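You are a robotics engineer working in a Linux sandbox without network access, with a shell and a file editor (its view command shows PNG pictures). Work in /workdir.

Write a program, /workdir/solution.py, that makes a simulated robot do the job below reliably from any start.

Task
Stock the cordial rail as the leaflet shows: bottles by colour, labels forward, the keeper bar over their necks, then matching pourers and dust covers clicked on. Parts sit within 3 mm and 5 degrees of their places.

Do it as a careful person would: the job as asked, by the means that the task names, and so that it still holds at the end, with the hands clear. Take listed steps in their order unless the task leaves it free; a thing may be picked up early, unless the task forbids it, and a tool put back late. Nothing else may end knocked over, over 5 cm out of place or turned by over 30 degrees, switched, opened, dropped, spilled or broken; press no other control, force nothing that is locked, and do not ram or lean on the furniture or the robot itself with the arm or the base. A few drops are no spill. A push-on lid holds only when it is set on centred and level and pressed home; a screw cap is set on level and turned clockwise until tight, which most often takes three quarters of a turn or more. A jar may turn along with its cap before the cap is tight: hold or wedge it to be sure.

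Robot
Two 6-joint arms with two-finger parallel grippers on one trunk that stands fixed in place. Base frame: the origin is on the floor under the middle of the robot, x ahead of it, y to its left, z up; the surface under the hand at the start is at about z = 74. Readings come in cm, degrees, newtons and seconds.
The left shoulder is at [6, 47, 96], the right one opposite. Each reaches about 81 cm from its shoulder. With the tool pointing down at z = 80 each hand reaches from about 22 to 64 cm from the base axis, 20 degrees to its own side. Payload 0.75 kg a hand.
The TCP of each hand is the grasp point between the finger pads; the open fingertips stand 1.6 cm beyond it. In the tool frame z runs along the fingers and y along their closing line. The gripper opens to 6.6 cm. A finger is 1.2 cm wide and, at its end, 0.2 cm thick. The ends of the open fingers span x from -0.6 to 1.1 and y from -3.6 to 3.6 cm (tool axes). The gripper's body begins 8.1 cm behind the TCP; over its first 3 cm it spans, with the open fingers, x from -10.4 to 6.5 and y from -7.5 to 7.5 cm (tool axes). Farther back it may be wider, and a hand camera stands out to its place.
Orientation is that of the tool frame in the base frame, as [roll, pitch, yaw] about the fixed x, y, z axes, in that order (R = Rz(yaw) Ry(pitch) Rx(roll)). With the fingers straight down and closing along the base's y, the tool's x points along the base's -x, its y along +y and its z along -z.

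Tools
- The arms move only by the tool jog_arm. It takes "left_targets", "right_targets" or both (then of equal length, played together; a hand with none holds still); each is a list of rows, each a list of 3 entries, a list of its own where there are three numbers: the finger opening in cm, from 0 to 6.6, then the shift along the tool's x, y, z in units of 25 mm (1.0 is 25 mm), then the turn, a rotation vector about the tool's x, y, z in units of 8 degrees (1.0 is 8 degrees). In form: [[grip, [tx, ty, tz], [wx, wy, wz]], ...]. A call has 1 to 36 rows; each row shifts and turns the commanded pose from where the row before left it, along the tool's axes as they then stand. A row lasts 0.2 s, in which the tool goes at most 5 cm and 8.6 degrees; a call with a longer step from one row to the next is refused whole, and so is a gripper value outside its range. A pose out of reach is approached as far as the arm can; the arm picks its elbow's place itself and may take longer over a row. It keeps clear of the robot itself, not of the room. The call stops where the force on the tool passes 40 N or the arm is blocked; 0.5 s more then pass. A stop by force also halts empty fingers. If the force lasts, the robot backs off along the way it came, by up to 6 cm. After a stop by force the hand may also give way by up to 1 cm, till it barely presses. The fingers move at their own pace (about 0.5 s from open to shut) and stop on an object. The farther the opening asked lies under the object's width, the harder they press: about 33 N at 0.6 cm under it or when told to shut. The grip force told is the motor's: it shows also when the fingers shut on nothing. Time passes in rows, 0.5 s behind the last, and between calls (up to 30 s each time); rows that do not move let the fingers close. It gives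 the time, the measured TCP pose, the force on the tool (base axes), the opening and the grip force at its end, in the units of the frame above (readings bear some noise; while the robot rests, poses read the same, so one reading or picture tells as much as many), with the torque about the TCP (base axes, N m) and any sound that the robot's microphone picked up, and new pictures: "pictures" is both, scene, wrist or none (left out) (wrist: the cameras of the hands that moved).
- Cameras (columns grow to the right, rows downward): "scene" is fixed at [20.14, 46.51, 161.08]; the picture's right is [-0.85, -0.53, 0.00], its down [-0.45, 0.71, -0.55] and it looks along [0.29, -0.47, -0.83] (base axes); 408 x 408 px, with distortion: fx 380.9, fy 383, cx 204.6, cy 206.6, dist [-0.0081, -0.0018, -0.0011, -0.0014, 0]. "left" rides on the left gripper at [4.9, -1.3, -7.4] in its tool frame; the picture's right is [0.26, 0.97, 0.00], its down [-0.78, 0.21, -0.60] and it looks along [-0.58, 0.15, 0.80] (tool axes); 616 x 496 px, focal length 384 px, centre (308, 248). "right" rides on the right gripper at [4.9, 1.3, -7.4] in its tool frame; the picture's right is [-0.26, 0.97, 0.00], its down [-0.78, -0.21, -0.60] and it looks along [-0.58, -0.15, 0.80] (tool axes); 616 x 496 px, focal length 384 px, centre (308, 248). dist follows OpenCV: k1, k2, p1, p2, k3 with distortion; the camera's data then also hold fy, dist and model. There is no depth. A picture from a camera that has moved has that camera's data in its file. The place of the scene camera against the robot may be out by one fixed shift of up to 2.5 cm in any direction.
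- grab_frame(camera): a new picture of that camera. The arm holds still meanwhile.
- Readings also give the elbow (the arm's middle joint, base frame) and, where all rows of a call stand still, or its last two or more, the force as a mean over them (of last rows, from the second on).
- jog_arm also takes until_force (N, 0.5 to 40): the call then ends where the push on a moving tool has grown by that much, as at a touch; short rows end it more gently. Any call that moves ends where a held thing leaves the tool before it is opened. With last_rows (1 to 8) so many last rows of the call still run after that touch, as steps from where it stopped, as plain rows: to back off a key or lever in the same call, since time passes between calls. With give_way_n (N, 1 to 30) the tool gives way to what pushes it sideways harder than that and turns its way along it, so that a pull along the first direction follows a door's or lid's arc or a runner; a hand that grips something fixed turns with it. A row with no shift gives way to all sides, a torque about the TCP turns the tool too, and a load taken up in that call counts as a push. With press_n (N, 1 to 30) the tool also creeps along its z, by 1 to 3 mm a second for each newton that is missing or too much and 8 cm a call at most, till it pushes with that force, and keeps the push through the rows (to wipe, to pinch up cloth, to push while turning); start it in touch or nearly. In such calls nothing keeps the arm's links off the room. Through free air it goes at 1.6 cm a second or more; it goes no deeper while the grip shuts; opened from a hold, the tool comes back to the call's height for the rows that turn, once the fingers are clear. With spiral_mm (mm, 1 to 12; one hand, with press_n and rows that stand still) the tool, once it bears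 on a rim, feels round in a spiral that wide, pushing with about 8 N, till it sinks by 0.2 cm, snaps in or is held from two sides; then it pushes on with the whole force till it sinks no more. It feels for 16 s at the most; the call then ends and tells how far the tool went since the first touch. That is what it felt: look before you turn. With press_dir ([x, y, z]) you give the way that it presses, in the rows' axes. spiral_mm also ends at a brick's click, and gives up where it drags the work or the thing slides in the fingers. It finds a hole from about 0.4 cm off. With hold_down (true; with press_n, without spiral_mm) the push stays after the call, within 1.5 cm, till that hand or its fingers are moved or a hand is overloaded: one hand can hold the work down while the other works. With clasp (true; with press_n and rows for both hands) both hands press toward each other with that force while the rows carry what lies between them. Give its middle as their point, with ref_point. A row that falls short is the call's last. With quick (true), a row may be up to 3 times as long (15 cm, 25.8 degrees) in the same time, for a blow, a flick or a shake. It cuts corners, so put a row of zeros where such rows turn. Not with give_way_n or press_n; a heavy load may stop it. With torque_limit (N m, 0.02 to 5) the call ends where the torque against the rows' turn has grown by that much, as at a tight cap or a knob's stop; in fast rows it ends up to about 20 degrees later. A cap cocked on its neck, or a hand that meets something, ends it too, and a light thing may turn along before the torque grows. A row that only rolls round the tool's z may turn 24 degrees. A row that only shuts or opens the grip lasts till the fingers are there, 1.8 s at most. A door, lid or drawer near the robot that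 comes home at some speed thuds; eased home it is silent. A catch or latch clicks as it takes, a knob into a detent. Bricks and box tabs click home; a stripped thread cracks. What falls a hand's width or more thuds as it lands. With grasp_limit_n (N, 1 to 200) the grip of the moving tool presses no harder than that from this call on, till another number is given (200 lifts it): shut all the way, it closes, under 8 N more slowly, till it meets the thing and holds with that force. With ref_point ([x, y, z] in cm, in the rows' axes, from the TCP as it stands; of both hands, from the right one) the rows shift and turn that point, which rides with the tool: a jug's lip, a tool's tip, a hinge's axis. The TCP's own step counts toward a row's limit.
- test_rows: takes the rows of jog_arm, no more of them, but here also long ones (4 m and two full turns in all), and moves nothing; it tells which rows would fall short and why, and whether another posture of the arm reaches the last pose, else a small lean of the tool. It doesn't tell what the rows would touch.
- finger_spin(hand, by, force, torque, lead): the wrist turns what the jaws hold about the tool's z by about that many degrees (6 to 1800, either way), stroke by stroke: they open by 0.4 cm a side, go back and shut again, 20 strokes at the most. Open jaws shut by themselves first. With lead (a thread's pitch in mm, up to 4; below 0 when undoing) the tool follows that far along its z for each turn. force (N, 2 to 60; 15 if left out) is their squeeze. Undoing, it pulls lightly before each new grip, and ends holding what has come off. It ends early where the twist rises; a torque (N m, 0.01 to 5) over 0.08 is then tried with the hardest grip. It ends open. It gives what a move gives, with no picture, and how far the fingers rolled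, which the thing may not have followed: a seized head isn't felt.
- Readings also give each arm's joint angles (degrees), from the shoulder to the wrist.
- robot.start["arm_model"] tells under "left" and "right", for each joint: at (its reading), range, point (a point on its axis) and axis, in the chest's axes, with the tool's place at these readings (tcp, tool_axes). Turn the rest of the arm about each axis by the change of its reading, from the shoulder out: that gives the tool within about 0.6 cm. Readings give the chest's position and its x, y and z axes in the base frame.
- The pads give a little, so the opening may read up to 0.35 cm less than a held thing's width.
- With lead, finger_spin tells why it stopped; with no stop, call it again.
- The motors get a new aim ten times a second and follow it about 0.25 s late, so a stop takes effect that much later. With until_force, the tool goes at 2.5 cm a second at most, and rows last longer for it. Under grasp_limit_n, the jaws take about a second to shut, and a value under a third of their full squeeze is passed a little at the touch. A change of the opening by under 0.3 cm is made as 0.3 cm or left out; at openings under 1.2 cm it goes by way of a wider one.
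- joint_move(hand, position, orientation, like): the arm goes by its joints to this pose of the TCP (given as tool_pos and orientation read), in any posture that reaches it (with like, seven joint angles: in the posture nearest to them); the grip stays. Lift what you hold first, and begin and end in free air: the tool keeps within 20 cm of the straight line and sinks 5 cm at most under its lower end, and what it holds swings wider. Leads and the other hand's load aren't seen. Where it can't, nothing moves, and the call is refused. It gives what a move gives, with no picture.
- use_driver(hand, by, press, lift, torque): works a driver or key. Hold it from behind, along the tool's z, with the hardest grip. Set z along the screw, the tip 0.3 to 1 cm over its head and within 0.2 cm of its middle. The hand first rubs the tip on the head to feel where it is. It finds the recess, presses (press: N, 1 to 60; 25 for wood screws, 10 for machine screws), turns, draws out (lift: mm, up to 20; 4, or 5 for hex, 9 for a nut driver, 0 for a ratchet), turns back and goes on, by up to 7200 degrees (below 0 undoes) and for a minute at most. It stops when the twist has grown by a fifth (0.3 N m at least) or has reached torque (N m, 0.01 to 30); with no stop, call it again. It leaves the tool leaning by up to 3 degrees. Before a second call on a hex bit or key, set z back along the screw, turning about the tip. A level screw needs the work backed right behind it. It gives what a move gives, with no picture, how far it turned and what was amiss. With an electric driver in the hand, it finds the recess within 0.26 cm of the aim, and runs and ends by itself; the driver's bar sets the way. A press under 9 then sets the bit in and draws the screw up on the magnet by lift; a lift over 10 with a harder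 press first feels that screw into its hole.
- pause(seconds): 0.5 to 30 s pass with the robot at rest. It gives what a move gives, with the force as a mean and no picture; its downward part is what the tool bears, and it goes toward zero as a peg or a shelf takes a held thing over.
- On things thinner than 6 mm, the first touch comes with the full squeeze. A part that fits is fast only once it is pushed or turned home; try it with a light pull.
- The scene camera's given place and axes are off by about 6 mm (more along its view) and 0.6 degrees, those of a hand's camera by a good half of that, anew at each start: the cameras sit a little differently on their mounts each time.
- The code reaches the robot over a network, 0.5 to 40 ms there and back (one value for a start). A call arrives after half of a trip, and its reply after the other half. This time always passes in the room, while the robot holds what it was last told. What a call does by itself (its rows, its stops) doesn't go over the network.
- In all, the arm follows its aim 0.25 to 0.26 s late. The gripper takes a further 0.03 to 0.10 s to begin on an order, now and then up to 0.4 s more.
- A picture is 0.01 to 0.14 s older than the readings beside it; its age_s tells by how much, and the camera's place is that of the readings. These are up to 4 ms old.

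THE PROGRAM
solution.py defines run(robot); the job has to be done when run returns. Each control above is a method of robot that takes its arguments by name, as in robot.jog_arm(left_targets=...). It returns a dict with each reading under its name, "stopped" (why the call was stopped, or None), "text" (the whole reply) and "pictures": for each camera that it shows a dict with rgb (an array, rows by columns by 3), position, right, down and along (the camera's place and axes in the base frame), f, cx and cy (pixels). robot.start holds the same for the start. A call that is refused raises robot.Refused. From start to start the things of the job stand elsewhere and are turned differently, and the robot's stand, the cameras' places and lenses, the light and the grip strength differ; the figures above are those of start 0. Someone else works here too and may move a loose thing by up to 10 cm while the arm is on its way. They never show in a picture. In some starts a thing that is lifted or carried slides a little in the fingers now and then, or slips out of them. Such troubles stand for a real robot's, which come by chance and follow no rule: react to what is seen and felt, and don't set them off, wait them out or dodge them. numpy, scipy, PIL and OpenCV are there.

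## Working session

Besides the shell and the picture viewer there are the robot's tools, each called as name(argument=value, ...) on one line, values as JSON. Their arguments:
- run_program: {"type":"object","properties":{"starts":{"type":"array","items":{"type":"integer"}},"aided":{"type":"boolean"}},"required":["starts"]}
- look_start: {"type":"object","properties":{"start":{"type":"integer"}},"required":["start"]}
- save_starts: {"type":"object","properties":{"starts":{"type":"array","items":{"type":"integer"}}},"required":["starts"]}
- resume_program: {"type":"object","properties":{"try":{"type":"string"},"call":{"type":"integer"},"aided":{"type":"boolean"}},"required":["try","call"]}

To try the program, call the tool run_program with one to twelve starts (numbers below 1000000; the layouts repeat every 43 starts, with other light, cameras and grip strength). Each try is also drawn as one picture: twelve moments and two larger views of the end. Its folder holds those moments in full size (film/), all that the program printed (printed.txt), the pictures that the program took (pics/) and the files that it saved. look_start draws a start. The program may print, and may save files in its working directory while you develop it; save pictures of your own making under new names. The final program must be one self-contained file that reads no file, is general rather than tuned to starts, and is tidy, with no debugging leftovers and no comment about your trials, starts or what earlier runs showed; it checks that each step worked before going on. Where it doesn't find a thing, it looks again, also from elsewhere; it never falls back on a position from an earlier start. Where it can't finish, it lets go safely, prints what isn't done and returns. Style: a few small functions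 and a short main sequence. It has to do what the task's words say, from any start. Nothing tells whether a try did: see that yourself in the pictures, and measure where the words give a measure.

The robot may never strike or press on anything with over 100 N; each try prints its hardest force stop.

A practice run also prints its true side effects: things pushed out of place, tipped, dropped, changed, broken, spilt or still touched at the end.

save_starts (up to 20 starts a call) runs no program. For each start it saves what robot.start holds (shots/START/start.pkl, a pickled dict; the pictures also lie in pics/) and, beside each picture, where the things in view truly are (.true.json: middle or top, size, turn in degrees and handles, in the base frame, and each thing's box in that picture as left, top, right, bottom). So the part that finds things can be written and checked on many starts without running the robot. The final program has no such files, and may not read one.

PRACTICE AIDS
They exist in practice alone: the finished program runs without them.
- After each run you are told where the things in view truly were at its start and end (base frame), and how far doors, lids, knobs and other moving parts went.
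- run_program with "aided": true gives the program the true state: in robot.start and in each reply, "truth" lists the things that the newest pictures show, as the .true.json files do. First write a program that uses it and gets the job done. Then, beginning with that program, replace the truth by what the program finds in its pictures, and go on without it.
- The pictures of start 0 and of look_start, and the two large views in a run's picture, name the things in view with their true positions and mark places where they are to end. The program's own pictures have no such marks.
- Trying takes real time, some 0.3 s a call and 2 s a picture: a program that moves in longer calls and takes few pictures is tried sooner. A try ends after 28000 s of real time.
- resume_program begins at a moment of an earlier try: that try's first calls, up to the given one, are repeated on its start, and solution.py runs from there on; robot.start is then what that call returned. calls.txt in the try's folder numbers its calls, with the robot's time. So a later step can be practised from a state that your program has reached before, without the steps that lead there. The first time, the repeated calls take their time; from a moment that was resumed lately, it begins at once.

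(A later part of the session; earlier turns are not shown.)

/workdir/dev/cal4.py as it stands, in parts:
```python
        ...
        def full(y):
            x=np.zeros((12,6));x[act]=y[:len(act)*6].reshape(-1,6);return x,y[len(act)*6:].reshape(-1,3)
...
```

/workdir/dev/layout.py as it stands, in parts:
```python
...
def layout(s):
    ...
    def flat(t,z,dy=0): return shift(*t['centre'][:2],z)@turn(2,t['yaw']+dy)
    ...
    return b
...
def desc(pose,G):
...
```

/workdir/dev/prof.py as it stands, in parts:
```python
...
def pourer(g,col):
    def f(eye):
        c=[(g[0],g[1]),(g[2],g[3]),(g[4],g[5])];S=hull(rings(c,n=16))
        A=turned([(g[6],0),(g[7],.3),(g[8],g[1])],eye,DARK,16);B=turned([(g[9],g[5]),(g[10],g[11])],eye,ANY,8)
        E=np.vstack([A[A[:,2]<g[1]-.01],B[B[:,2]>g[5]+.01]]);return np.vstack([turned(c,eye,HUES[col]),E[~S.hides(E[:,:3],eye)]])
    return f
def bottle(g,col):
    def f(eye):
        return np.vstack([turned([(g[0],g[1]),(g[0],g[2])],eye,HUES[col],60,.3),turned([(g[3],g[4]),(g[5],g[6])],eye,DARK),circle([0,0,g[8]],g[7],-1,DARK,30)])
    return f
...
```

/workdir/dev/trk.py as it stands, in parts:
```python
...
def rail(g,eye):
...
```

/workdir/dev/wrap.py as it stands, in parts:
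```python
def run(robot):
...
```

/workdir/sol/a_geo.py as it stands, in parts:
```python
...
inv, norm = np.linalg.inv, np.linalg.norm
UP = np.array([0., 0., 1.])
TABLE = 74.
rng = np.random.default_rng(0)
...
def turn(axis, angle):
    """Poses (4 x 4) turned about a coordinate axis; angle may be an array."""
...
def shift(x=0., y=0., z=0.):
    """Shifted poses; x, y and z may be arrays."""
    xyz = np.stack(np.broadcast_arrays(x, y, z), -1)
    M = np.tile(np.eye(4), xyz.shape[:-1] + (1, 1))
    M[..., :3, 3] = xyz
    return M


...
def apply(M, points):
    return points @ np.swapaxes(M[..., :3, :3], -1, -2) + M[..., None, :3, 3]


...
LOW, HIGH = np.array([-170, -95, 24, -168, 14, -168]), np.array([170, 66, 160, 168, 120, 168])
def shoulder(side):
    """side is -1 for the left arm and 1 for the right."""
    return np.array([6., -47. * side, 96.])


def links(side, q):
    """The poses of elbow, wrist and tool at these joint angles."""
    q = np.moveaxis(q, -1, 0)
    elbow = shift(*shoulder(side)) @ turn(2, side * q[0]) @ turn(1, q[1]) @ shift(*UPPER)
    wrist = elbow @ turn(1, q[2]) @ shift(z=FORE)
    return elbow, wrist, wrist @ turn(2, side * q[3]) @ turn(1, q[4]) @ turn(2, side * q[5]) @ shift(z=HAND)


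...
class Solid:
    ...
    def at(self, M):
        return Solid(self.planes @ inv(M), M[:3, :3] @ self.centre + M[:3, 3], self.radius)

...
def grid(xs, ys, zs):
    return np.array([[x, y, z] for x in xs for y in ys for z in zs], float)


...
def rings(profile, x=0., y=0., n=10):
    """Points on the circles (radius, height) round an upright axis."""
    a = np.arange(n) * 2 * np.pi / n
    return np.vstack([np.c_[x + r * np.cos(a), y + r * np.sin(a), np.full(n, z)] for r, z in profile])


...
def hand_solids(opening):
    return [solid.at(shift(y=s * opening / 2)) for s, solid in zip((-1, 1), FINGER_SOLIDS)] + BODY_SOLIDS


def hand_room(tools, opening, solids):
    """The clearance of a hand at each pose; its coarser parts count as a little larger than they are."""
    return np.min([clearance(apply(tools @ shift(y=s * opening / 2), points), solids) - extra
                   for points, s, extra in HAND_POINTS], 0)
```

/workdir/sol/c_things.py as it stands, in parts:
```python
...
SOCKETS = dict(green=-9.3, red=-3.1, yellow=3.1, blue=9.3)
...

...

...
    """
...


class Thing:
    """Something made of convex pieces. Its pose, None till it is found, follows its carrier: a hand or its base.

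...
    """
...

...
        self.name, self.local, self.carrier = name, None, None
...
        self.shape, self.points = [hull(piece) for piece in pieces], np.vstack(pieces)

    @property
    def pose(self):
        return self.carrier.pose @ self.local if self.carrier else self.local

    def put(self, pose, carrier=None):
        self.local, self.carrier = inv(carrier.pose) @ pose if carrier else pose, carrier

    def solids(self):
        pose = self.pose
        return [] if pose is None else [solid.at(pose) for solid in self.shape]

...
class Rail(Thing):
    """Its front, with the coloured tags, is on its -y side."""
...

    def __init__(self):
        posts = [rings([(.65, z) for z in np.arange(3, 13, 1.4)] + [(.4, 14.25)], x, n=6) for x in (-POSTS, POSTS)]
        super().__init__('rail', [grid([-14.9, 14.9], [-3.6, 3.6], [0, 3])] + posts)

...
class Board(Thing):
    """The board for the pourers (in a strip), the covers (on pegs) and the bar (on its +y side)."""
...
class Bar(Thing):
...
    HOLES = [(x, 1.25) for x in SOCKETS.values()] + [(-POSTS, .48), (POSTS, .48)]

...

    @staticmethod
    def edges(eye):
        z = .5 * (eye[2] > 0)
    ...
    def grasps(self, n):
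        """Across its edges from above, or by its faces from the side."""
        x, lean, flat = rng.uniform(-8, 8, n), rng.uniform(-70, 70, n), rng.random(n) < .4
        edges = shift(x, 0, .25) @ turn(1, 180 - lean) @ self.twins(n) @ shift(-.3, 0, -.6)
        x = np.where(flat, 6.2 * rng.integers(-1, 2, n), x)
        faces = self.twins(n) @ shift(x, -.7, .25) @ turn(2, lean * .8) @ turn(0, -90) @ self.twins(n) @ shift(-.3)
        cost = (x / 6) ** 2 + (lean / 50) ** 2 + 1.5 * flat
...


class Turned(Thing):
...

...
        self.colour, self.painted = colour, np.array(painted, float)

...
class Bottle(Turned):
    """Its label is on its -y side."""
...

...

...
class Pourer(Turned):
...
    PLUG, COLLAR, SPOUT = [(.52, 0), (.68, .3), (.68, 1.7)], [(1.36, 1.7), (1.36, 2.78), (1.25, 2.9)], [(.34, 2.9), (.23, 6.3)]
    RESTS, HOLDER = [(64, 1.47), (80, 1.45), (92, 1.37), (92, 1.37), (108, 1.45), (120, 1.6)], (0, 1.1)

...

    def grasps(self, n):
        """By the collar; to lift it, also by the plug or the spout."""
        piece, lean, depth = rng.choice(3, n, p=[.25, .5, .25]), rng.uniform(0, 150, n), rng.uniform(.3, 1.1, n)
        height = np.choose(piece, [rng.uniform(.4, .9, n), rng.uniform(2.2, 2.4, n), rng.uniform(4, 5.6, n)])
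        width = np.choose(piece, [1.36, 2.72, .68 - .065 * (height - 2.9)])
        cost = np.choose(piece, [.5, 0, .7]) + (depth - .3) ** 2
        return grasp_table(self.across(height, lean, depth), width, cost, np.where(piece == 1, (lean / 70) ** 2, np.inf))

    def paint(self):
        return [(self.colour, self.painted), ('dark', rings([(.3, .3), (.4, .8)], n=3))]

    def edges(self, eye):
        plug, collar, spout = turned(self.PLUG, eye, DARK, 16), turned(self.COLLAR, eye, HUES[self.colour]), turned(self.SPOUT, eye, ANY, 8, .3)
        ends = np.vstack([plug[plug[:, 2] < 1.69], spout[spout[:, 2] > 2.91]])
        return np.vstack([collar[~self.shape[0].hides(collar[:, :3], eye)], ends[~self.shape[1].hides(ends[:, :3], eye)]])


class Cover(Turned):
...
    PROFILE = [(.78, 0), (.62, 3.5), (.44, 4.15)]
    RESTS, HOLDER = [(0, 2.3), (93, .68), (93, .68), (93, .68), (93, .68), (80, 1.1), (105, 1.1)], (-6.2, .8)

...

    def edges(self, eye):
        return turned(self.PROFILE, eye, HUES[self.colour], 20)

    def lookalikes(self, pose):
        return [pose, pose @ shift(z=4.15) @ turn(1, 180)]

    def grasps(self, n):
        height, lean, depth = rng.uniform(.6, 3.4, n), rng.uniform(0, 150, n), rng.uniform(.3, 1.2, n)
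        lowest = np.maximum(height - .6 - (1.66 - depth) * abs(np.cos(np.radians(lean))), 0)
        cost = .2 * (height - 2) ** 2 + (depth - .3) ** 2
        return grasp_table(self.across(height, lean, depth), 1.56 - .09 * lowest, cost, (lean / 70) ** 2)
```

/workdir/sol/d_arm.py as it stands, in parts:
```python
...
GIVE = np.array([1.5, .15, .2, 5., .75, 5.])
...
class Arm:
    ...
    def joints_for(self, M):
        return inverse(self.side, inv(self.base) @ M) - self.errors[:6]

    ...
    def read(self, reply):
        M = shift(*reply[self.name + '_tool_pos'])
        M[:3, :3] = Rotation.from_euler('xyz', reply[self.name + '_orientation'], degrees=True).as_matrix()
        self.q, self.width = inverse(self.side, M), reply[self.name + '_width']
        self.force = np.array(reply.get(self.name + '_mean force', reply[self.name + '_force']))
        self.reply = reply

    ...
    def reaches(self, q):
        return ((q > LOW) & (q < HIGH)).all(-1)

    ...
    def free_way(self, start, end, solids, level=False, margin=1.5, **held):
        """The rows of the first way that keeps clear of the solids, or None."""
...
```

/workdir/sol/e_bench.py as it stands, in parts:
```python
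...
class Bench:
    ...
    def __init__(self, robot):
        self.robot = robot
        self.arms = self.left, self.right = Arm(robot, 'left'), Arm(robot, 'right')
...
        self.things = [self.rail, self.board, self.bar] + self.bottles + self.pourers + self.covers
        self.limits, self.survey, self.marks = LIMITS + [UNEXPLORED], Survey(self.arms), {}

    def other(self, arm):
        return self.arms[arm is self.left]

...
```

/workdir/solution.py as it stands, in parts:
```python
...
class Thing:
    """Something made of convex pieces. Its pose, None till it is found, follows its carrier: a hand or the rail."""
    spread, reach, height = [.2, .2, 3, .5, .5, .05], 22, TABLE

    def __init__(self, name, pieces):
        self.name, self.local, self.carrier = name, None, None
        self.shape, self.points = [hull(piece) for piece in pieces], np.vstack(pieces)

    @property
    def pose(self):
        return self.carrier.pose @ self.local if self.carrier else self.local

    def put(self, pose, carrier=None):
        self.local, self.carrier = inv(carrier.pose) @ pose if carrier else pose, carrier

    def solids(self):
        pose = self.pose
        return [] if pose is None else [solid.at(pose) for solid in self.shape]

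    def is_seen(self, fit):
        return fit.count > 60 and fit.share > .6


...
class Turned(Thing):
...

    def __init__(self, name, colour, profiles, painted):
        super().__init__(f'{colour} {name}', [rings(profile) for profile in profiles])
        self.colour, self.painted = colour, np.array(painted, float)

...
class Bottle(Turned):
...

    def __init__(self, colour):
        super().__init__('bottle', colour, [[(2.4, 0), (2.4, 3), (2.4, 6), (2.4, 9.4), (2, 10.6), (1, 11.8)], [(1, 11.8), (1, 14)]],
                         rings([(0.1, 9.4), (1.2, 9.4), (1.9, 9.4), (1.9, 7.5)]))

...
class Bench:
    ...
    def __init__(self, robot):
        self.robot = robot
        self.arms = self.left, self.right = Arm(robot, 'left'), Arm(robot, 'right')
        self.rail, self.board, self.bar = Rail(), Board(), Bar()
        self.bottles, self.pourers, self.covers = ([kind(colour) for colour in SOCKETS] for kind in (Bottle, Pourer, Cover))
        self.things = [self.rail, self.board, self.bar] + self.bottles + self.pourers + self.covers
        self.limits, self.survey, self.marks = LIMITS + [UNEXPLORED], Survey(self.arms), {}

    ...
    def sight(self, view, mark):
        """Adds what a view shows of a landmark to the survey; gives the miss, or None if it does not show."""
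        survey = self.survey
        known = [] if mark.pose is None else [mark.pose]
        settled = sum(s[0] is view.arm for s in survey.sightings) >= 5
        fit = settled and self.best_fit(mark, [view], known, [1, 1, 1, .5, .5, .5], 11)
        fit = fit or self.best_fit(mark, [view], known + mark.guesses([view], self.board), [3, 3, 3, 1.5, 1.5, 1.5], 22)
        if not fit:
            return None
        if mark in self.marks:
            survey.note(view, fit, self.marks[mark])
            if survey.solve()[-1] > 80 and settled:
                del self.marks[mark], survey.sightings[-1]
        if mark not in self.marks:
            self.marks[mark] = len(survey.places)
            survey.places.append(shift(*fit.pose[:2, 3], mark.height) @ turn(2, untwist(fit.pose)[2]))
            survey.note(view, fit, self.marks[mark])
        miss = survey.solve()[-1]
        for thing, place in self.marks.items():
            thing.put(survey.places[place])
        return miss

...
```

```bash
cd /workdir/sol; python3 - <<'E'
s=open('c_things.py').read()
a=s.index('class Grasps:');b=s.index('class Thing:')
s=s[:a]+'''def grasp_table(pose, width, cost, fitting):
    """Grasps: the tool's pose in a thing's frame, the width between the pads, a cost, and one more for fitting it so.

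    Planning fills in the openings before and after the grasp, and the thing's pose in its seat, in its base's frame.
    """
    return np.rec.fromarrays([pose, width, cost, fitting, 0 * cost, 0 * cost, 0 * pose], dtype=[
        ('pose', float, (4, 4)), ('width', float), ('cost', float), ('fitting', float),
        ('opening', float), ('release', float), ('seat', float, (4, 4))])


'''+s[b:]
s=s.replace("return Grasps(np.where(flat[:, None, None], faces, edges), np.where(flat, .5, 3.8), cost, cost)","return grasp_table(np.where(flat[:, None, None], faces, edges), np.where(flat, .5, 3.8), cost, cost)")
s=s.replace("Grasps(","grasp_table(")
s=s.replace("np.where(piece == 1, cost + (lean / 70) ** 2, np.inf)","np.where(piece == 1, (lean / 70) ** 2, np.inf)")
s=s.replace("cost, cost + (lean / 70) ** 2)","cost, (lean / 70) ** 2)")
# bases and seats
s=s.replace('''    def __init__(self, name, pieces):
        self.name, self.local, self.carrier = name, None, None
''','''    def __init__(self, name, pieces, base=None, seat=None):
        self.name, self.local, self.carrier = name, None, None
        self.base, self.seat = base, seat
''')
s=s.replace('''follows its carrier: a hand or the rail."""''','''follows its carrier: a hand or its base.

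    It belongs at the pose seat in the frame of base, and goes down into it by DEPTH.
    """''')
s=s.replace("height, level, SEAT, DEPTH, LIFT, CLICKS = TABLE + 2, True, 12.8, 2.1, 3, False","level, DEPTH, CLICKS = True, 2.1, False")
s=s.replace("level, SEAT, DEPTH, LIFT, CLICKS = True, .9, 2.1, 3, False","level, DEPTH, CLICKS = True, 2.1, False")
s=s.replace("level, SEAT, DEPTH, LIFT, CLICKS = False, 13.2, 1.7, 4, True","level, DEPTH, CLICKS = False, 1.7, True")
s=s.replace("level, SEAT, DEPTH, LIFT, CLICKS = False, 16.1, 3.4, 4, True","level, DEPTH, CLICKS = False, 3.4, True")
s=s.replace("spread, reach, height = [.2, .2, 3, .5, .5, .05], 22, TABLE","spread, reach = [.2, .2, 3, .5, .5, .05], 22")
s=s.replace('''    def __init__(self):
        super().__init__('keeper bar', [grid(np.linspace(-14.7, 14.7, 21), [-1.9, 0, 1.9], [0, .5])])''','''    def __init__(self, rail):
        super().__init__('keeper bar', [grid(np.linspace(-14.7, 14.7, 21), [-1.9, 0, 1.9], [0, .5])], rail, shift(z=12.8))''')
s=s.replace('''    def __init__(self, name, colour, profiles, painted):
        super().__init__(f'{colour} {name}', [rings(profile) for profile in profiles])''','''    def __init__(self, name, colour, profiles, painted, base, seat):
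        super().__init__(f'{colour} {name}', [rings(profile) for profile in profiles], base, seat)''')
s=s.replace('''    def __init__(self, colour):
        super().__init__('bottle', colour, [[(2.4, 0), (2.4, 3), (2.4, 6), (2.4, 9.4), (2, 10.6), (1, 11.8)], [(1, 11.8), (1, 14)]],
                         rings([(0.1, 9.4), (1.2, 9.4), (1.9, 9.4), (1.9, 7.5)]))''','''    def __init__(self, colour, rail):
        body, neck = [(2.4, 0), (2.4, 3), (2.4, 6), (2.4, 9.4), (2, 10.6), (1, 11.8)], [(1, 11.8), (1, 14)]
        liquid = rings([(0.1, 9.4), (1.2, 9.4), (1.9, 9.4), (1.9, 7.5)])
        super().__init__('bottle', colour, [body, neck], liquid, rail, shift(SOCKETS[colour], 0, .9))''')
s=s.replace('''    def __init__(self, colour):
        super().__init__('pourer', colour, [self.PLUG, self.COLLAR, self.SPOUT], rings([(1.1, 1.95), (1.1, 2.65)], n=7))''','''    def __init__(self, bottle):
        painted = rings([(1.1, 1.95), (1.1, 2.65)], n=7)
        super().__init__('pourer', bottle.colour, [self.PLUG, self.COLLAR, self.SPOUT], painted, bottle, shift(z=12.3))''')
s=s.replace('''    def __init__(self, colour):
        super().__init__('dust cover', colour, [self.PROFILE], rings([(.45, z) for z in (.4, 1.4, 2.4, 3.4)] + [(.15, 3.9)], n=4))''','''    def __init__(self, pourer):
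        painted = rings([(.45, z) for z in (.4, 1.4, 2.4, 3.4)] + [(.15, 3.9)], n=4)
        super().__init__('dust cover', pourer.colour, [self.PROFILE], painted, pourer, shift(z=2.9))''')
open('c_things.py','w').write(s)
s=open('e_bench.py').read()
s=s.replace('''        self.rail, self.board, self.bar = Rail(), Board(), Bar()
        self.bottles, self.pourers, self.covers = ([kind(colour) for colour in SOCKETS] for kind in (Bottle, Pourer, Cover))
''','''        self.rail, self.board = Rail(), Board()
        self.bar, self.bottles = Bar(self.rail), [Bottle(colour, self.rail) for colour in SOCKETS]
        self.pourers = [Pourer(bottle) for bottle in self.bottles]
        self.covers = [Cover(pourer) for pourer in self.pourers]
''').replace("mark.height","TABLE")
open('e_bench.py','w').write(s)
E
cat > f_plan.py <<'E'


# ----------------------------------------------------------------- planning

BACK, LIFT, HOVER = 5., 3.5, 1.5    # the tool's stand-off from a grasp; a part's height over where it lay and where it goes in
MEETING = np.array([[32, -12, 99], [50, 12, 110]])


def strain(arm, q):
    """A cost that grows toward the joints' limits and is infinite beyond them."""
    margin = np.minimum(q - LOW, HIGH - q)
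    return np.where(arm.reaches(q), np.exp(-np.nan_to_num(margin).clip(0) / [5, 3, 5, 5, 8, 5]).sum(-1) * 3, np.inf)


def lever(arm, q):
    """The turn of the forearm's soft joint for each newton that pushes the tool up."""
    _, wrist, tool = links(arm.side, np.nan_to_num(q))
    return abs((np.cross(tool[:, :3, 3] - wrist[:, :3, 3], UP) * wrist[:, :3, 2]).sum(1)) / 100 * GIVE[3]


def tightness(room):
    return np.where(room > -.1, 2.5 * np.exp(-np.maximum(room, -.1) / .25), np.inf)


def cheapest(grasps, n):
    return grasps[np.argsort(grasps.cost)[:min(n, np.isfinite(grasps.cost).sum())]]


class Planner:
    """Finds how to bring a thing to a seat: in one hand, or from one hand to the other."""

    def __init__(self, bench, thing):
        self.bench, self.thing = bench, thing
        self.solids = bench.limits + bench.solids(thing)

    def grasps(self, n=16000):
        """Random grasps whose fingers meet the thing nowhere but with their pads."""
        g = self.thing.grasps(n)
        return g

    def visit(self, arm, grasps, frame, rise, field):
        """Adds the cost of coming to the thing along the fingers, and of moving it straight up by rise."""
        def stops(g):
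            tools = (frame if field == 'opening' else frame @ g.seat) @ g.pose
            return arm.joints_for(np.array([tools, tools @ shift(z=-BACK / 3), tools @ shift(z=-BACK),
                                            shift(z=rise / 3) @ tools, shift(z=rise) @ tools, shift(z=rise + 10) @ tools]))
        g, q = grasps.copy(), stops(grasps)
        g.cost += strain(arm, q[:5]).max(0) + .3 * np.minimum(strain(arm, q[5]), 3)
        g.cost[~(abs(q[:5] - q[0]).max((0, 2)) < 35)] = np.inf
        if field == 'release':
            g.cost += g.fitting + lever(arm, q[0]) * (6 if self.thing.CLICKS else 1)
        g = cheapest(g, len(g))
        g = g[(len(g) * np.linspace(0, 1, min(len(g), 1500), endpoint=False) ** (1 + (len(g) > 1500))).astype(int)]
        own = np.min([hand_room(g.pose @ shift(z=-back), g.width + .1, self.thing.shape) for back in (0, .7, 1.5, 2.5)], 0)
        g = g[own > -.03]
        q, price = stops(g), np.full(len(g), np.inf)
        shut = np.min([arm.room(q[i], self.solids, g.width) for i in (0, 3, 4)], 0)
        for gap, narrow in ((.8, 0), (.5, .3), (.25, 1.2)):
            wide = np.maximum(g.width + 2 * gap, 1.3)
            here = narrow + tightness(np.min([shut] + [arm.room(q[i], self.solids, wide) for i in (0, 1, 2)], 0))
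            g[field], price = np.where(here < price, wide, g[field]), np.minimum(here, price)
        g.cost += price
        return cheapest(g, len(g))

    def picks(self, arm, grasps, pose):
        return self.visit(arm, grasps, pose, LIFT, 'opening')

    def places(self, arm, grasps, seat):
        grasps = grasps.copy()
        grasps.seat = seat @ self.thing.twins(len(grasps))
        return self.visit(arm, grasps, self.thing.base.pose, self.thing.DEPTH + HOVER, 'release')

    def carries(self, arm, g, start, end):
        """Whether the arm has a free way between two poses of the thing."""
        return arm.free_way(*arm.joints_for(np.array([start, end]) @ g.pose), self.solids, self.thing.level,
                            opening=g.width, load=apply(inv(g.pose), self.thing.points)) is not None

    def above(self, g):
        return shift(z=self.thing.DEPTH + HOVER) @ self.thing.base.pose @ g.seat

    def direct(self, arm, pose, seat):
        """The best grasp with which one arm brings the thing from a pose to a seat, or None."""
        g = self.grasps()
        g = g[np.isfinite(g.fitting)]
        if len(np.unique(self.thing.twins(8))) < 9:
            g = self.picks(arm, self.places(arm, g, seat), pose)
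        else:
            g = self.places(arm, self.picks(arm, g, pose)[:300].repeat(24), seat)
        return next((g for g in g[:60:5] if self.carries(arm, g, shift(z=LIFT) @ pose, self.above(g))), None)

    def pairs(self, gives, takes):
        """Of two tables of grasps, pairs that hold the thing at once with room between the hands, the best first."""
        pairs = []
        for give in gives[(len(gives) * np.linspace(0, .9, 24) ** 2).astype(int)] if len(gives) and len(takes) else []:
            g = takes[(len(takes) * rng.random(500) ** 2).astype(int)]
            twins = self.thing.twins(len(g))
            g.pose, g.seat = twins @ g.pose, g.seat @ inv(twins)
            give.release, g.opening = max(give.width + 1.2, 1.3), g.width + 1.2
            hand = [solid.at(give.pose @ shift(z=-back)) for width, back in ((give.width, 0), (give.release, 0), (give.release, 3))
                    for solid in hand_solids(width)]
            room = np.min([hand_room(g.pose @ shift(z=-back), width, hand)
                           for width, back in ((g.width, 0), (g.opening, 0), (g.opening, 1.5), (g.opening, 4))], 0)
            g.cost += give.cost + 2 * tightness(room - .15)
            pairs += [(give, take) for take in cheapest(g, 2)]
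        return sorted(pairs, key=lambda pair: pair[1].cost)

    def meeting(self, giver, give, taker, take, start):
        """A pose of the thing at which both arms can hold it, or None."""
        n = 3000
        poses = shift(*rng.uniform(*MEETING, (n, 3)).T) @ turn(2, rng.uniform(0, 360, n))
        if not self.thing.level:
            poses = poses @ turn(1, np.degrees(np.arccos(rng.uniform(-1, 1, n)))) @ turn(2, rng.uniform(0, 360, n))
        holds = [(arm, g, arm.joints_for(poses @ g.pose), arm.joints_for(poses @ g.pose @ shift(z=-BACK - 2)))
                 for arm, g in ((giver, give), (taker, take))]
        cost = sum(strain(arm, q) + strain(arm, back) + np.where(abs(q - back).max(1) < 35, 0, np.inf) for arm, _, q, back in holds)
        cost += np.nan_to_num(abs(holds[0][2] - giver.joints_for(start @ give.pose)).max(1) +
                              abs(holds[1][2] - taker.joints_for(self.above(take) @ take.pose)).max(1)) / 300
        for i in np.argsort(cost)[:min(8, np.isfinite(cost).sum())]:
            wrists = [links(arm.side, q[i])[1][:3, 3] for arm, _, q, _ in holds]
            if (wrists[0][1] - wrists[1][1]) * giver.side < -14 \
                    and all(arm.room(np.array([q[i], back[i]]), self.solids, 3.).min() > 2 for arm, _, q, back in holds) \
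                    and self.carries(giver, give, start, poses[i]) and self.carries(taker, take, poses[i], self.above(take)):
                return poses[i]

    def passed(self, giver, gives, start):
        """The best way to hand the thing to the other arm: the two grasps and where they meet, or None."""
        taker = self.bench.other(giver)
        for give, take in self.pairs(gives, self.places(taker, self.grasps(), self.thing.seat))[:12]:
            meeting = self.meeting(giver, give, taker, take, start)
            if meeting is not None:
                return give, take, meeting

    def route(self):
        """The cheapest way to the thing's seat, as (cost, first arm, its grasp, the other's grasp, meeting), or None."""
        thing, routes = self.thing, []
        for arm in self.bench.arms:
            g = self.direct(arm, thing.pose, thing.seat)
            if g is not None:
                routes.append((g.cost, arm, g, None, None))
        for arm in self.bench.arms:
            if min([route[0] for route in routes], default=np.inf) > 4 and not isinstance(thing, Bottle):
                way = self.passed(arm, self.picks(arm, self.grasps(), thing.pose), shift(z=LIFT) @ thing.pose)
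                if way:
                    routes.append((way[1].cost + 1.5, arm, *way))
        return min(routes, key=lambda route: route[0], default=None)
E
cd ../dev; python3 - <<'E'
s=open('layout.py').read()
s=s.replace("def seat(b,th): return b.rail.pose@shift(SOCKETS[th.colour] if th is not b.bar else 0,0,th.SEAT)","def seat(b,th): return th.base.pose@th.seat")
open('layout.py','w').write(s)
E
cat > /tmp/p1.py <<'E'
exec(open('layout.py').read())
for s in map(int,sys.argv[1:]):
    b=layout(s)
    if b is None: print(s,'incomplete');continue
    t0=time.time();out=[]
    far=sorted(range(4),key=lambda i:-norm(seat(b,b.bottles[i])[:3,3]-shoulder(-1)))
    for th in [b.bottles[i] for i in far]+[b.bar]+[b.pourers[i] for i in far]+[b.covers[i] for i in far]:
        if th.pose is not None:
            r=Planner(b,th).route()
            if not r: out.append(th.name[:8]+' NONE')
            else:
                g=r[2] if r[3] is None else r[3];M=th.base.pose@g.seat@g.pose
                out.append(f'{r[0]:.1f}{r[1].name[0].upper()}{"" if r[3] is None else ">"}{np.degrees(np.arccos(-M[2,2])):.0f}{"o" if M[2,0]>0 else "u"}')
        th.put(seat(b,th),th.base)
    print(s,' '.join(out),round(time.time()-t0),flush=True)
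E
timeout 560 python3 /tmp/p1.py 0 1 2 3 & timeout 560 python3 /tmp/p1.py 7 13 23 42; wait
```

```text
0 0.5L19u 0.4L12u 0.3L7u 0.3L8o 9.1R>90u 6.5R>75o 6.6R>77o 6.2R>91o 5.7R14o blue dus NONE 5.5R>31u red dust NONE 7.5R>17u 242
7 0.8L24u 0.4L16u 0.2L10u blue bot NONE 9.0R>90u 6.8R>81o 7.9R77o 9.7R47u 5.5R15u 7.2R89o 2.5R41u 7.6R87o 7.4R91o 242
1 2.6L36u 1.6L30u 0.6L18u 0.2L8u 6.1R>28o 10.0R>41u 8.6R>73o 6.8R>21u 7.6R>65o 3.4R53u 9.6R78o 7.6R>37u blue dus NONE 184
13 1.5L31o 1.1L20u 0.3L9u 0.1L1o 5.7R>36o 7.4R32o 5.2R48u 7.1R>72o 6.9R>85o 20.0R>87u 6.0R>29u 7.0R>22u blue dus NONE 230
```

```bash
cd /workdir/dev; cat > /tmp/p2.py <<'E'
exec(open('layout.py').read())
import cProfile,pstats
b=layout(0)
for th in b.bottles+[b.bar]+b.pourers[1:]: th.put(seat(b,th),th.base)
cProfile.run('Planner(b,b.pourers[0]).route()','/tmp/prof');pstats.Stats('/tmp/prof').sort_stats('cumtime').print_stats(16)
E
python3 /tmp/p2.py | cut -c1-130 | tail -24; python3 -c "
import numpy;numpy.show_config()" | grep -i -A3 '"blas"' | head; python3 -c "import numba" ; which gcc cc
```

```text
         820190 function calls (816634 primitive calls) in 21.661 seconds

   Ordered by: cumulative time
   List reduced from 245 to 16 due to restriction <16>

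   ncalls  tottime  percall  cumtime  percall filename:lineno(function)
        1    0.000    0.000   21.661   21.661 {built-in method builtins.exec}
        1    0.000    0.000   21.661   21.661 <string>:1(<module>)
        1    0.001    0.001   21.661   21.661 /workdir/sol/f_plan.py:133(route)
     2181    0.813    0.000   20.442    0.009 /workdir/sol/a_geo.py:159(clearance)
      243    0.065    0.000   20.436    0.084 /workdir/sol/a_geo.py:194(hand_room)
    76754    4.708    0.000   17.789    0.000 /workdir/sol/a_geo.py:121(distance)
        2    0.000    0.000   15.866    7.933 /workdir/sol/f_plan.py:125(passed)
   160695   14.734    0.000   14.734    0.000 {method 'reduce' of 'numpy.ufunc' objects}
    78963    0.029    0.000   13.125    0.000 {method 'max' of 'numpy.ndarray' objects}
        8    0.005    0.001   12.311    1.539 /workdir/sol/f_plan.py:41(visit)
      115    0.002    0.000   10.151    0.088 /workdir/sol/d_arm.py:98(room)
        2    0.006    0.003    9.208    4.604 /workdir/sol/f_plan.py:91(pairs)
        4    0.001    0.000    6.818    1.704 /workdir/sol/f_plan.py:68(places)
        4    0.001    0.000    5.498    1.375 /workdir/sol/f_plan.py:65(picks)
        2    0.000    0.000    3.276    1.638 /workdir/sol/f_plan.py:81(direct)


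    "blas": {
      "name": "scipy-openblas",
      "found": true,
      "version": "0.3.30",
numpy/__config__.py:155: UserWarning: Install `pyyaml` for better output
  warnings.warn("Install `pyyaml` for better output", stacklevel=1)
Traceback (most recent call last):
  File "<string>", line 1, in <module>
    import numba
ModuleNotFoundError: No module named 'numba'
which: no gcc in (/usr/local/sbin:/usr/local/bin:/usr/sbin:/usr/bin:/sbin:/bin)
which: no cc in (/usr/local/sbin:/usr/local/bin:/usr/sbin:/usr/bin:/sbin:/bin)
```

```bash
cd /workdir; ls; wc -l sol/*.py dev/*.py; cat sol/a_geo.py
```

```text
__pycache__
dev
pics
runs
shots
sol
solution.py
start0
tmp
   197 sol/a_geo.py
   184 sol/b_see.py
   308 sol/c_things.py
   227 sol/d_arm.py
   127 sol/e_bench.py
   145 sol/f_plan.py
     7 dev/an1.py
    39 dev/cal1.py
    26 dev/cal2.py
    24 dev/cal3.py
    27 dev/cal4.py
    12 dev/cal5.py
    16 dev/cal6.py
    12 dev/cal7.py
    24 dev/common.py
    31 dev/ex_base.py
    48 dev/fing.py
    12 dev/fr.py
    17 dev/fr2.py
    18 dev/fr3.py
    71 dev/kin.py
    25 dev/layout.py
    31 dev/log.py
    31 dev/mock.py
    37 dev/off.py
    45 dev/prof.py
    42 dev/t_cal.py
    46 dev/t_servo.py
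    23 dev/t_servo2.py
    22 dev/t_servo3.py
    18 dev/t_survey.py
    67 dev/trk.py
     9 dev/wrap.py
  1968 total
"""Stock the cordial rail: bottles, keeper bar, pourers, dust covers. Units: cm, degrees, newtons."""
import cv2
import numpy as np
from scipy.ndimage import map_coordinates
from scipy.spatial import ConvexHull
from scipy.spatial.transform import Rotation

inv, norm = np.linalg.inv, np.linalg.norm
UP = np.array([0., 0., 1.])
TABLE = 74.
rng = np.random.default_rng(0)


class Failed(Exception):
    """A step did not work; the message says which."""


# ---------------------------------------------------------------- geometry

def turn(axis, angle):
    """Poses (4 x 4) turned about a coordinate axis; angle may be an array."""
    a = np.radians(angle)
    M = np.tile(np.eye(4), np.shape(a) + (1, 1))
    i, j = (axis + 1) % 3, (axis + 2) % 3
    M[..., i, i] = M[..., j, j] = np.cos(a)
    M[..., j, i] = np.sin(a)
    M[..., i, j] = -np.sin(a)
    return M


def shift(x=0., y=0., z=0.):
    """Shifted poses; x, y and z may be arrays."""
    xyz = np.stack(np.broadcast_arrays(x, y, z), -1)
    M = np.tile(np.eye(4), xyz.shape[:-1] + (1, 1))
    M[..., :3, 3] = xyz
    return M


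def twist(v):
    """The pose of a rotation vector followed by a shift."""
    M = shift(*v[3:6])
    M[:3, :3] = cv2.Rodrigues(np.radians(np.array(v[:3], float)))[0]
    return M


def untwist(M):
    return np.concatenate([Rotation.from_matrix(M[..., :3, :3]).as_rotvec(degrees=True), M[..., :3, 3]], -1)


def apply(M, points):
    return points @ np.swapaxes(M[..., :3, :3], -1, -2) + M[..., None, :3, 3]


def tool_pose(point, heading=0., tilt=0., roll=0.):
    """The tool at a point, its fingers leaning from straight down toward a heading."""
    return shift(*point) @ turn(2, heading) @ turn(1, 180 - tilt) @ turn(2, roll)


def blend(A, B, t):
    """The pose part way along the straight line from A to B."""
    return A @ twist(untwist(inv(A) @ B) * t)


def jacobian(f, x, h=1e-3):
    r = f(x)
    return r, np.array([(f(x + h * e) - r) / h for e in np.eye(len(x))]).T


def wrap(angle):
    return (angle + 180) % 360 - 180


# -------------------------------------------------------------- kinematics

UPPER, FORE, HAND = (5.955, 0, 30.), 30., 19.98
LOW, HIGH = np.array([-170, -95, 24, -168, 14, -168]), np.array([170, 66, 160, 168, 120, 168])


def shoulder(side):
    """side is -1 for the left arm and 1 for the right."""
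    return np.array([6., -47. * side, 96.])


def links(side, q):
    """The poses of elbow, wrist and tool at these joint angles."""
    q = np.moveaxis(q, -1, 0)
    elbow = shift(*shoulder(side)) @ turn(2, side * q[0]) @ turn(1, q[1]) @ shift(*UPPER)
    wrist = elbow @ turn(1, q[2]) @ shift(z=FORE)
    return elbow, wrist, wrist @ turn(2, side * q[3]) @ turn(1, q[4]) @ turn(2, side * q[5]) @ shift(z=HAND)


def forward(side, q):
    return links(side, q)[2]


def inverse(side, M):
    """Joint angles for tool poses, with the elbow up; NaN where a pose is out of reach."""
    x, y, z = np.moveaxis(M[..., :3, 3] - HAND * M[..., :3, 2] - shoulder(side), -1, 0)
    a, crank, d = norm(UPPER), np.arctan2(UPPER[0], UPPER[2]), np.sqrt(x * x + y * y + z * z)
    with np.errstate(invalid='ignore'):
        q3 = np.degrees(np.arccos((d * d - a * a - FORE ** 2) / (2 * a * FORE)) + crank)
        q2 = np.degrees(np.arctan2(np.hypot(x, y), z) - np.arccos((d * d + a * a - FORE ** 2) / (2 * a * d)) - crank)
    q1 = np.degrees(np.arctan2(y, x))
    W = turn(1, -q2 - q3) @ turn(2, -q1) @ M
    q4, q5, q6 = np.degrees([np.arctan2(W[..., 1, 2], W[..., 0, 2]), np.arccos(np.clip(W[..., 2, 2], -1, 1)),
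                             np.arctan2(W[..., 2, 1], -W[..., 2, 0])])
    return np.stack([side * q1, q2, q3, side * q4, q5, side * q6], -1)


# ------------------------------------------------------------------ solids

class Solid:
    """A convex body, as its bounding planes and a ball around it."""

    def __init__(self, planes, centre, radius):
        self.planes, self.centre, self.radius = planes, centre, radius

    def at(self, M):
        return Solid(self.planes @ inv(M), M[:3, :3] @ self.centre + M[:3, 3], self.radius)

    def distance(self, points):
        return (points @ self.planes[:, :3].T + self.planes[:, 3]).max(-1)

    def hides(self, points, eye):
        """Which points cannot be seen from the eye; the last 2 mm of a ray do not count."""
        a = points @ self.planes[:, :3].T + self.planes[:, 3]
        b = self.planes[:, :3] @ eye + self.planes[:, 3]
        t = a / (a - b + 1e-12)
        enter, leave = np.where(a > b, t, -np.inf).max(-1), np.where(a <= b, t, np.inf).min(-1)
        return (np.maximum(enter, .2 / norm(points - eye, axis=-1)) < np.minimum(leave, 1))


def hull(points):
    points = np.array(points, float)
    centre = (points.min(0) + points.max(0)) / 2
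    planes = ConvexHull(points).equations
    _, first = np.unique(planes.round(4), axis=0, return_index=True)
    return Solid(planes[first], centre, norm(points - centre, axis=1).max())


def grid(xs, ys, zs):
    return np.array([[x, y, z] for x in xs for y in ys for z in zs], float)


def box(xs, ys, zs):
    return hull(grid(xs, ys, zs))


def rings(profile, x=0., y=0., n=10):
    """Points on the circles (radius, height) round an upright axis."""
    a = np.arange(n) * 2 * np.pi / n
    return np.vstack([np.c_[x + r * np.cos(a), y + r * np.sin(a), np.full(n, z)] for r, z in profile])


def post(radius, low, high, x=0., y=0.):
    return hull(rings([(radius, low), (radius, high)], x, y))


def clearance(points, solids, far=4.):
    """The least distance, up to far, from each set of points to the solids."""
    middles = points.mean(1)
    reach = far + norm(points - middles[:, None], axis=2).max(initial=0)
    least = np.full(len(points), far)
    for solid in solids:
        near = solid.distance(middles) < reach
        if near.any():
            least[near] = np.minimum(least[near], solid.distance(points[near]).min(1))
    return least


def finger(side, zs, n=3):
    """Points on the outline of one shut finger at some depths along the tool."""
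    points = []
    for z in zs:
        t = min(1., (1.66 - z) / 7.2)
        points.append(grid(np.linspace(-.25 - 2.55 * t, .9 + 1.9 * t, n), side * np.array([0, .24 + 2.1 * t]), [z]))
    return np.vstack(points)


BODY = [grid([-2.4, 0, 2.4], np.linspace(-7.5, 7.5, 9), [-8.1, -10.8]),
        grid([3.8, 6.5], [-2.3, 0, 2.3], [-7.3, -10]),
        grid([-10.9, -8.5, -6], [-2.4, 0, 2.4], [-10.5, -14.2]),
        rings([(3.2, -13), (3.2, -16), (4, -19), (4, -22)], n=6)]
BODY_SOLIDS, FINGER_SOLIDS = [hull(points) for points in BODY], [hull(finger(s, [1.66, -5.5, -8.1])) for s in (-1, 1)]
HAND_POINTS = ([(finger(s, [1.66, 1.25, .8, .3, -.2, -.8, -1.4], 4), s, 0) for s in (-1, 1)] +
               [(finger(s, [-2.2, -3.2, -4.3, -5.5, -6.8], 5), s, .3) for s in (-1, 1)] +
               [(points, 0, .8) for points in BODY])


def hand_solids(opening):
    return [solid.at(shift(y=s * opening / 2)) for s, solid in zip((-1, 1), FINGER_SOLIDS)] + BODY_SOLIDS


def hand_room(tools, opening, solids):
    """The clearance of a hand at each pose; its coarser parts count as a little larger than they are."""
    return np.min([clearance(apply(tools @ shift(y=s * opening / 2), points), solids) - extra
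                   for points, s, extra in HAND_POINTS], 0)
```

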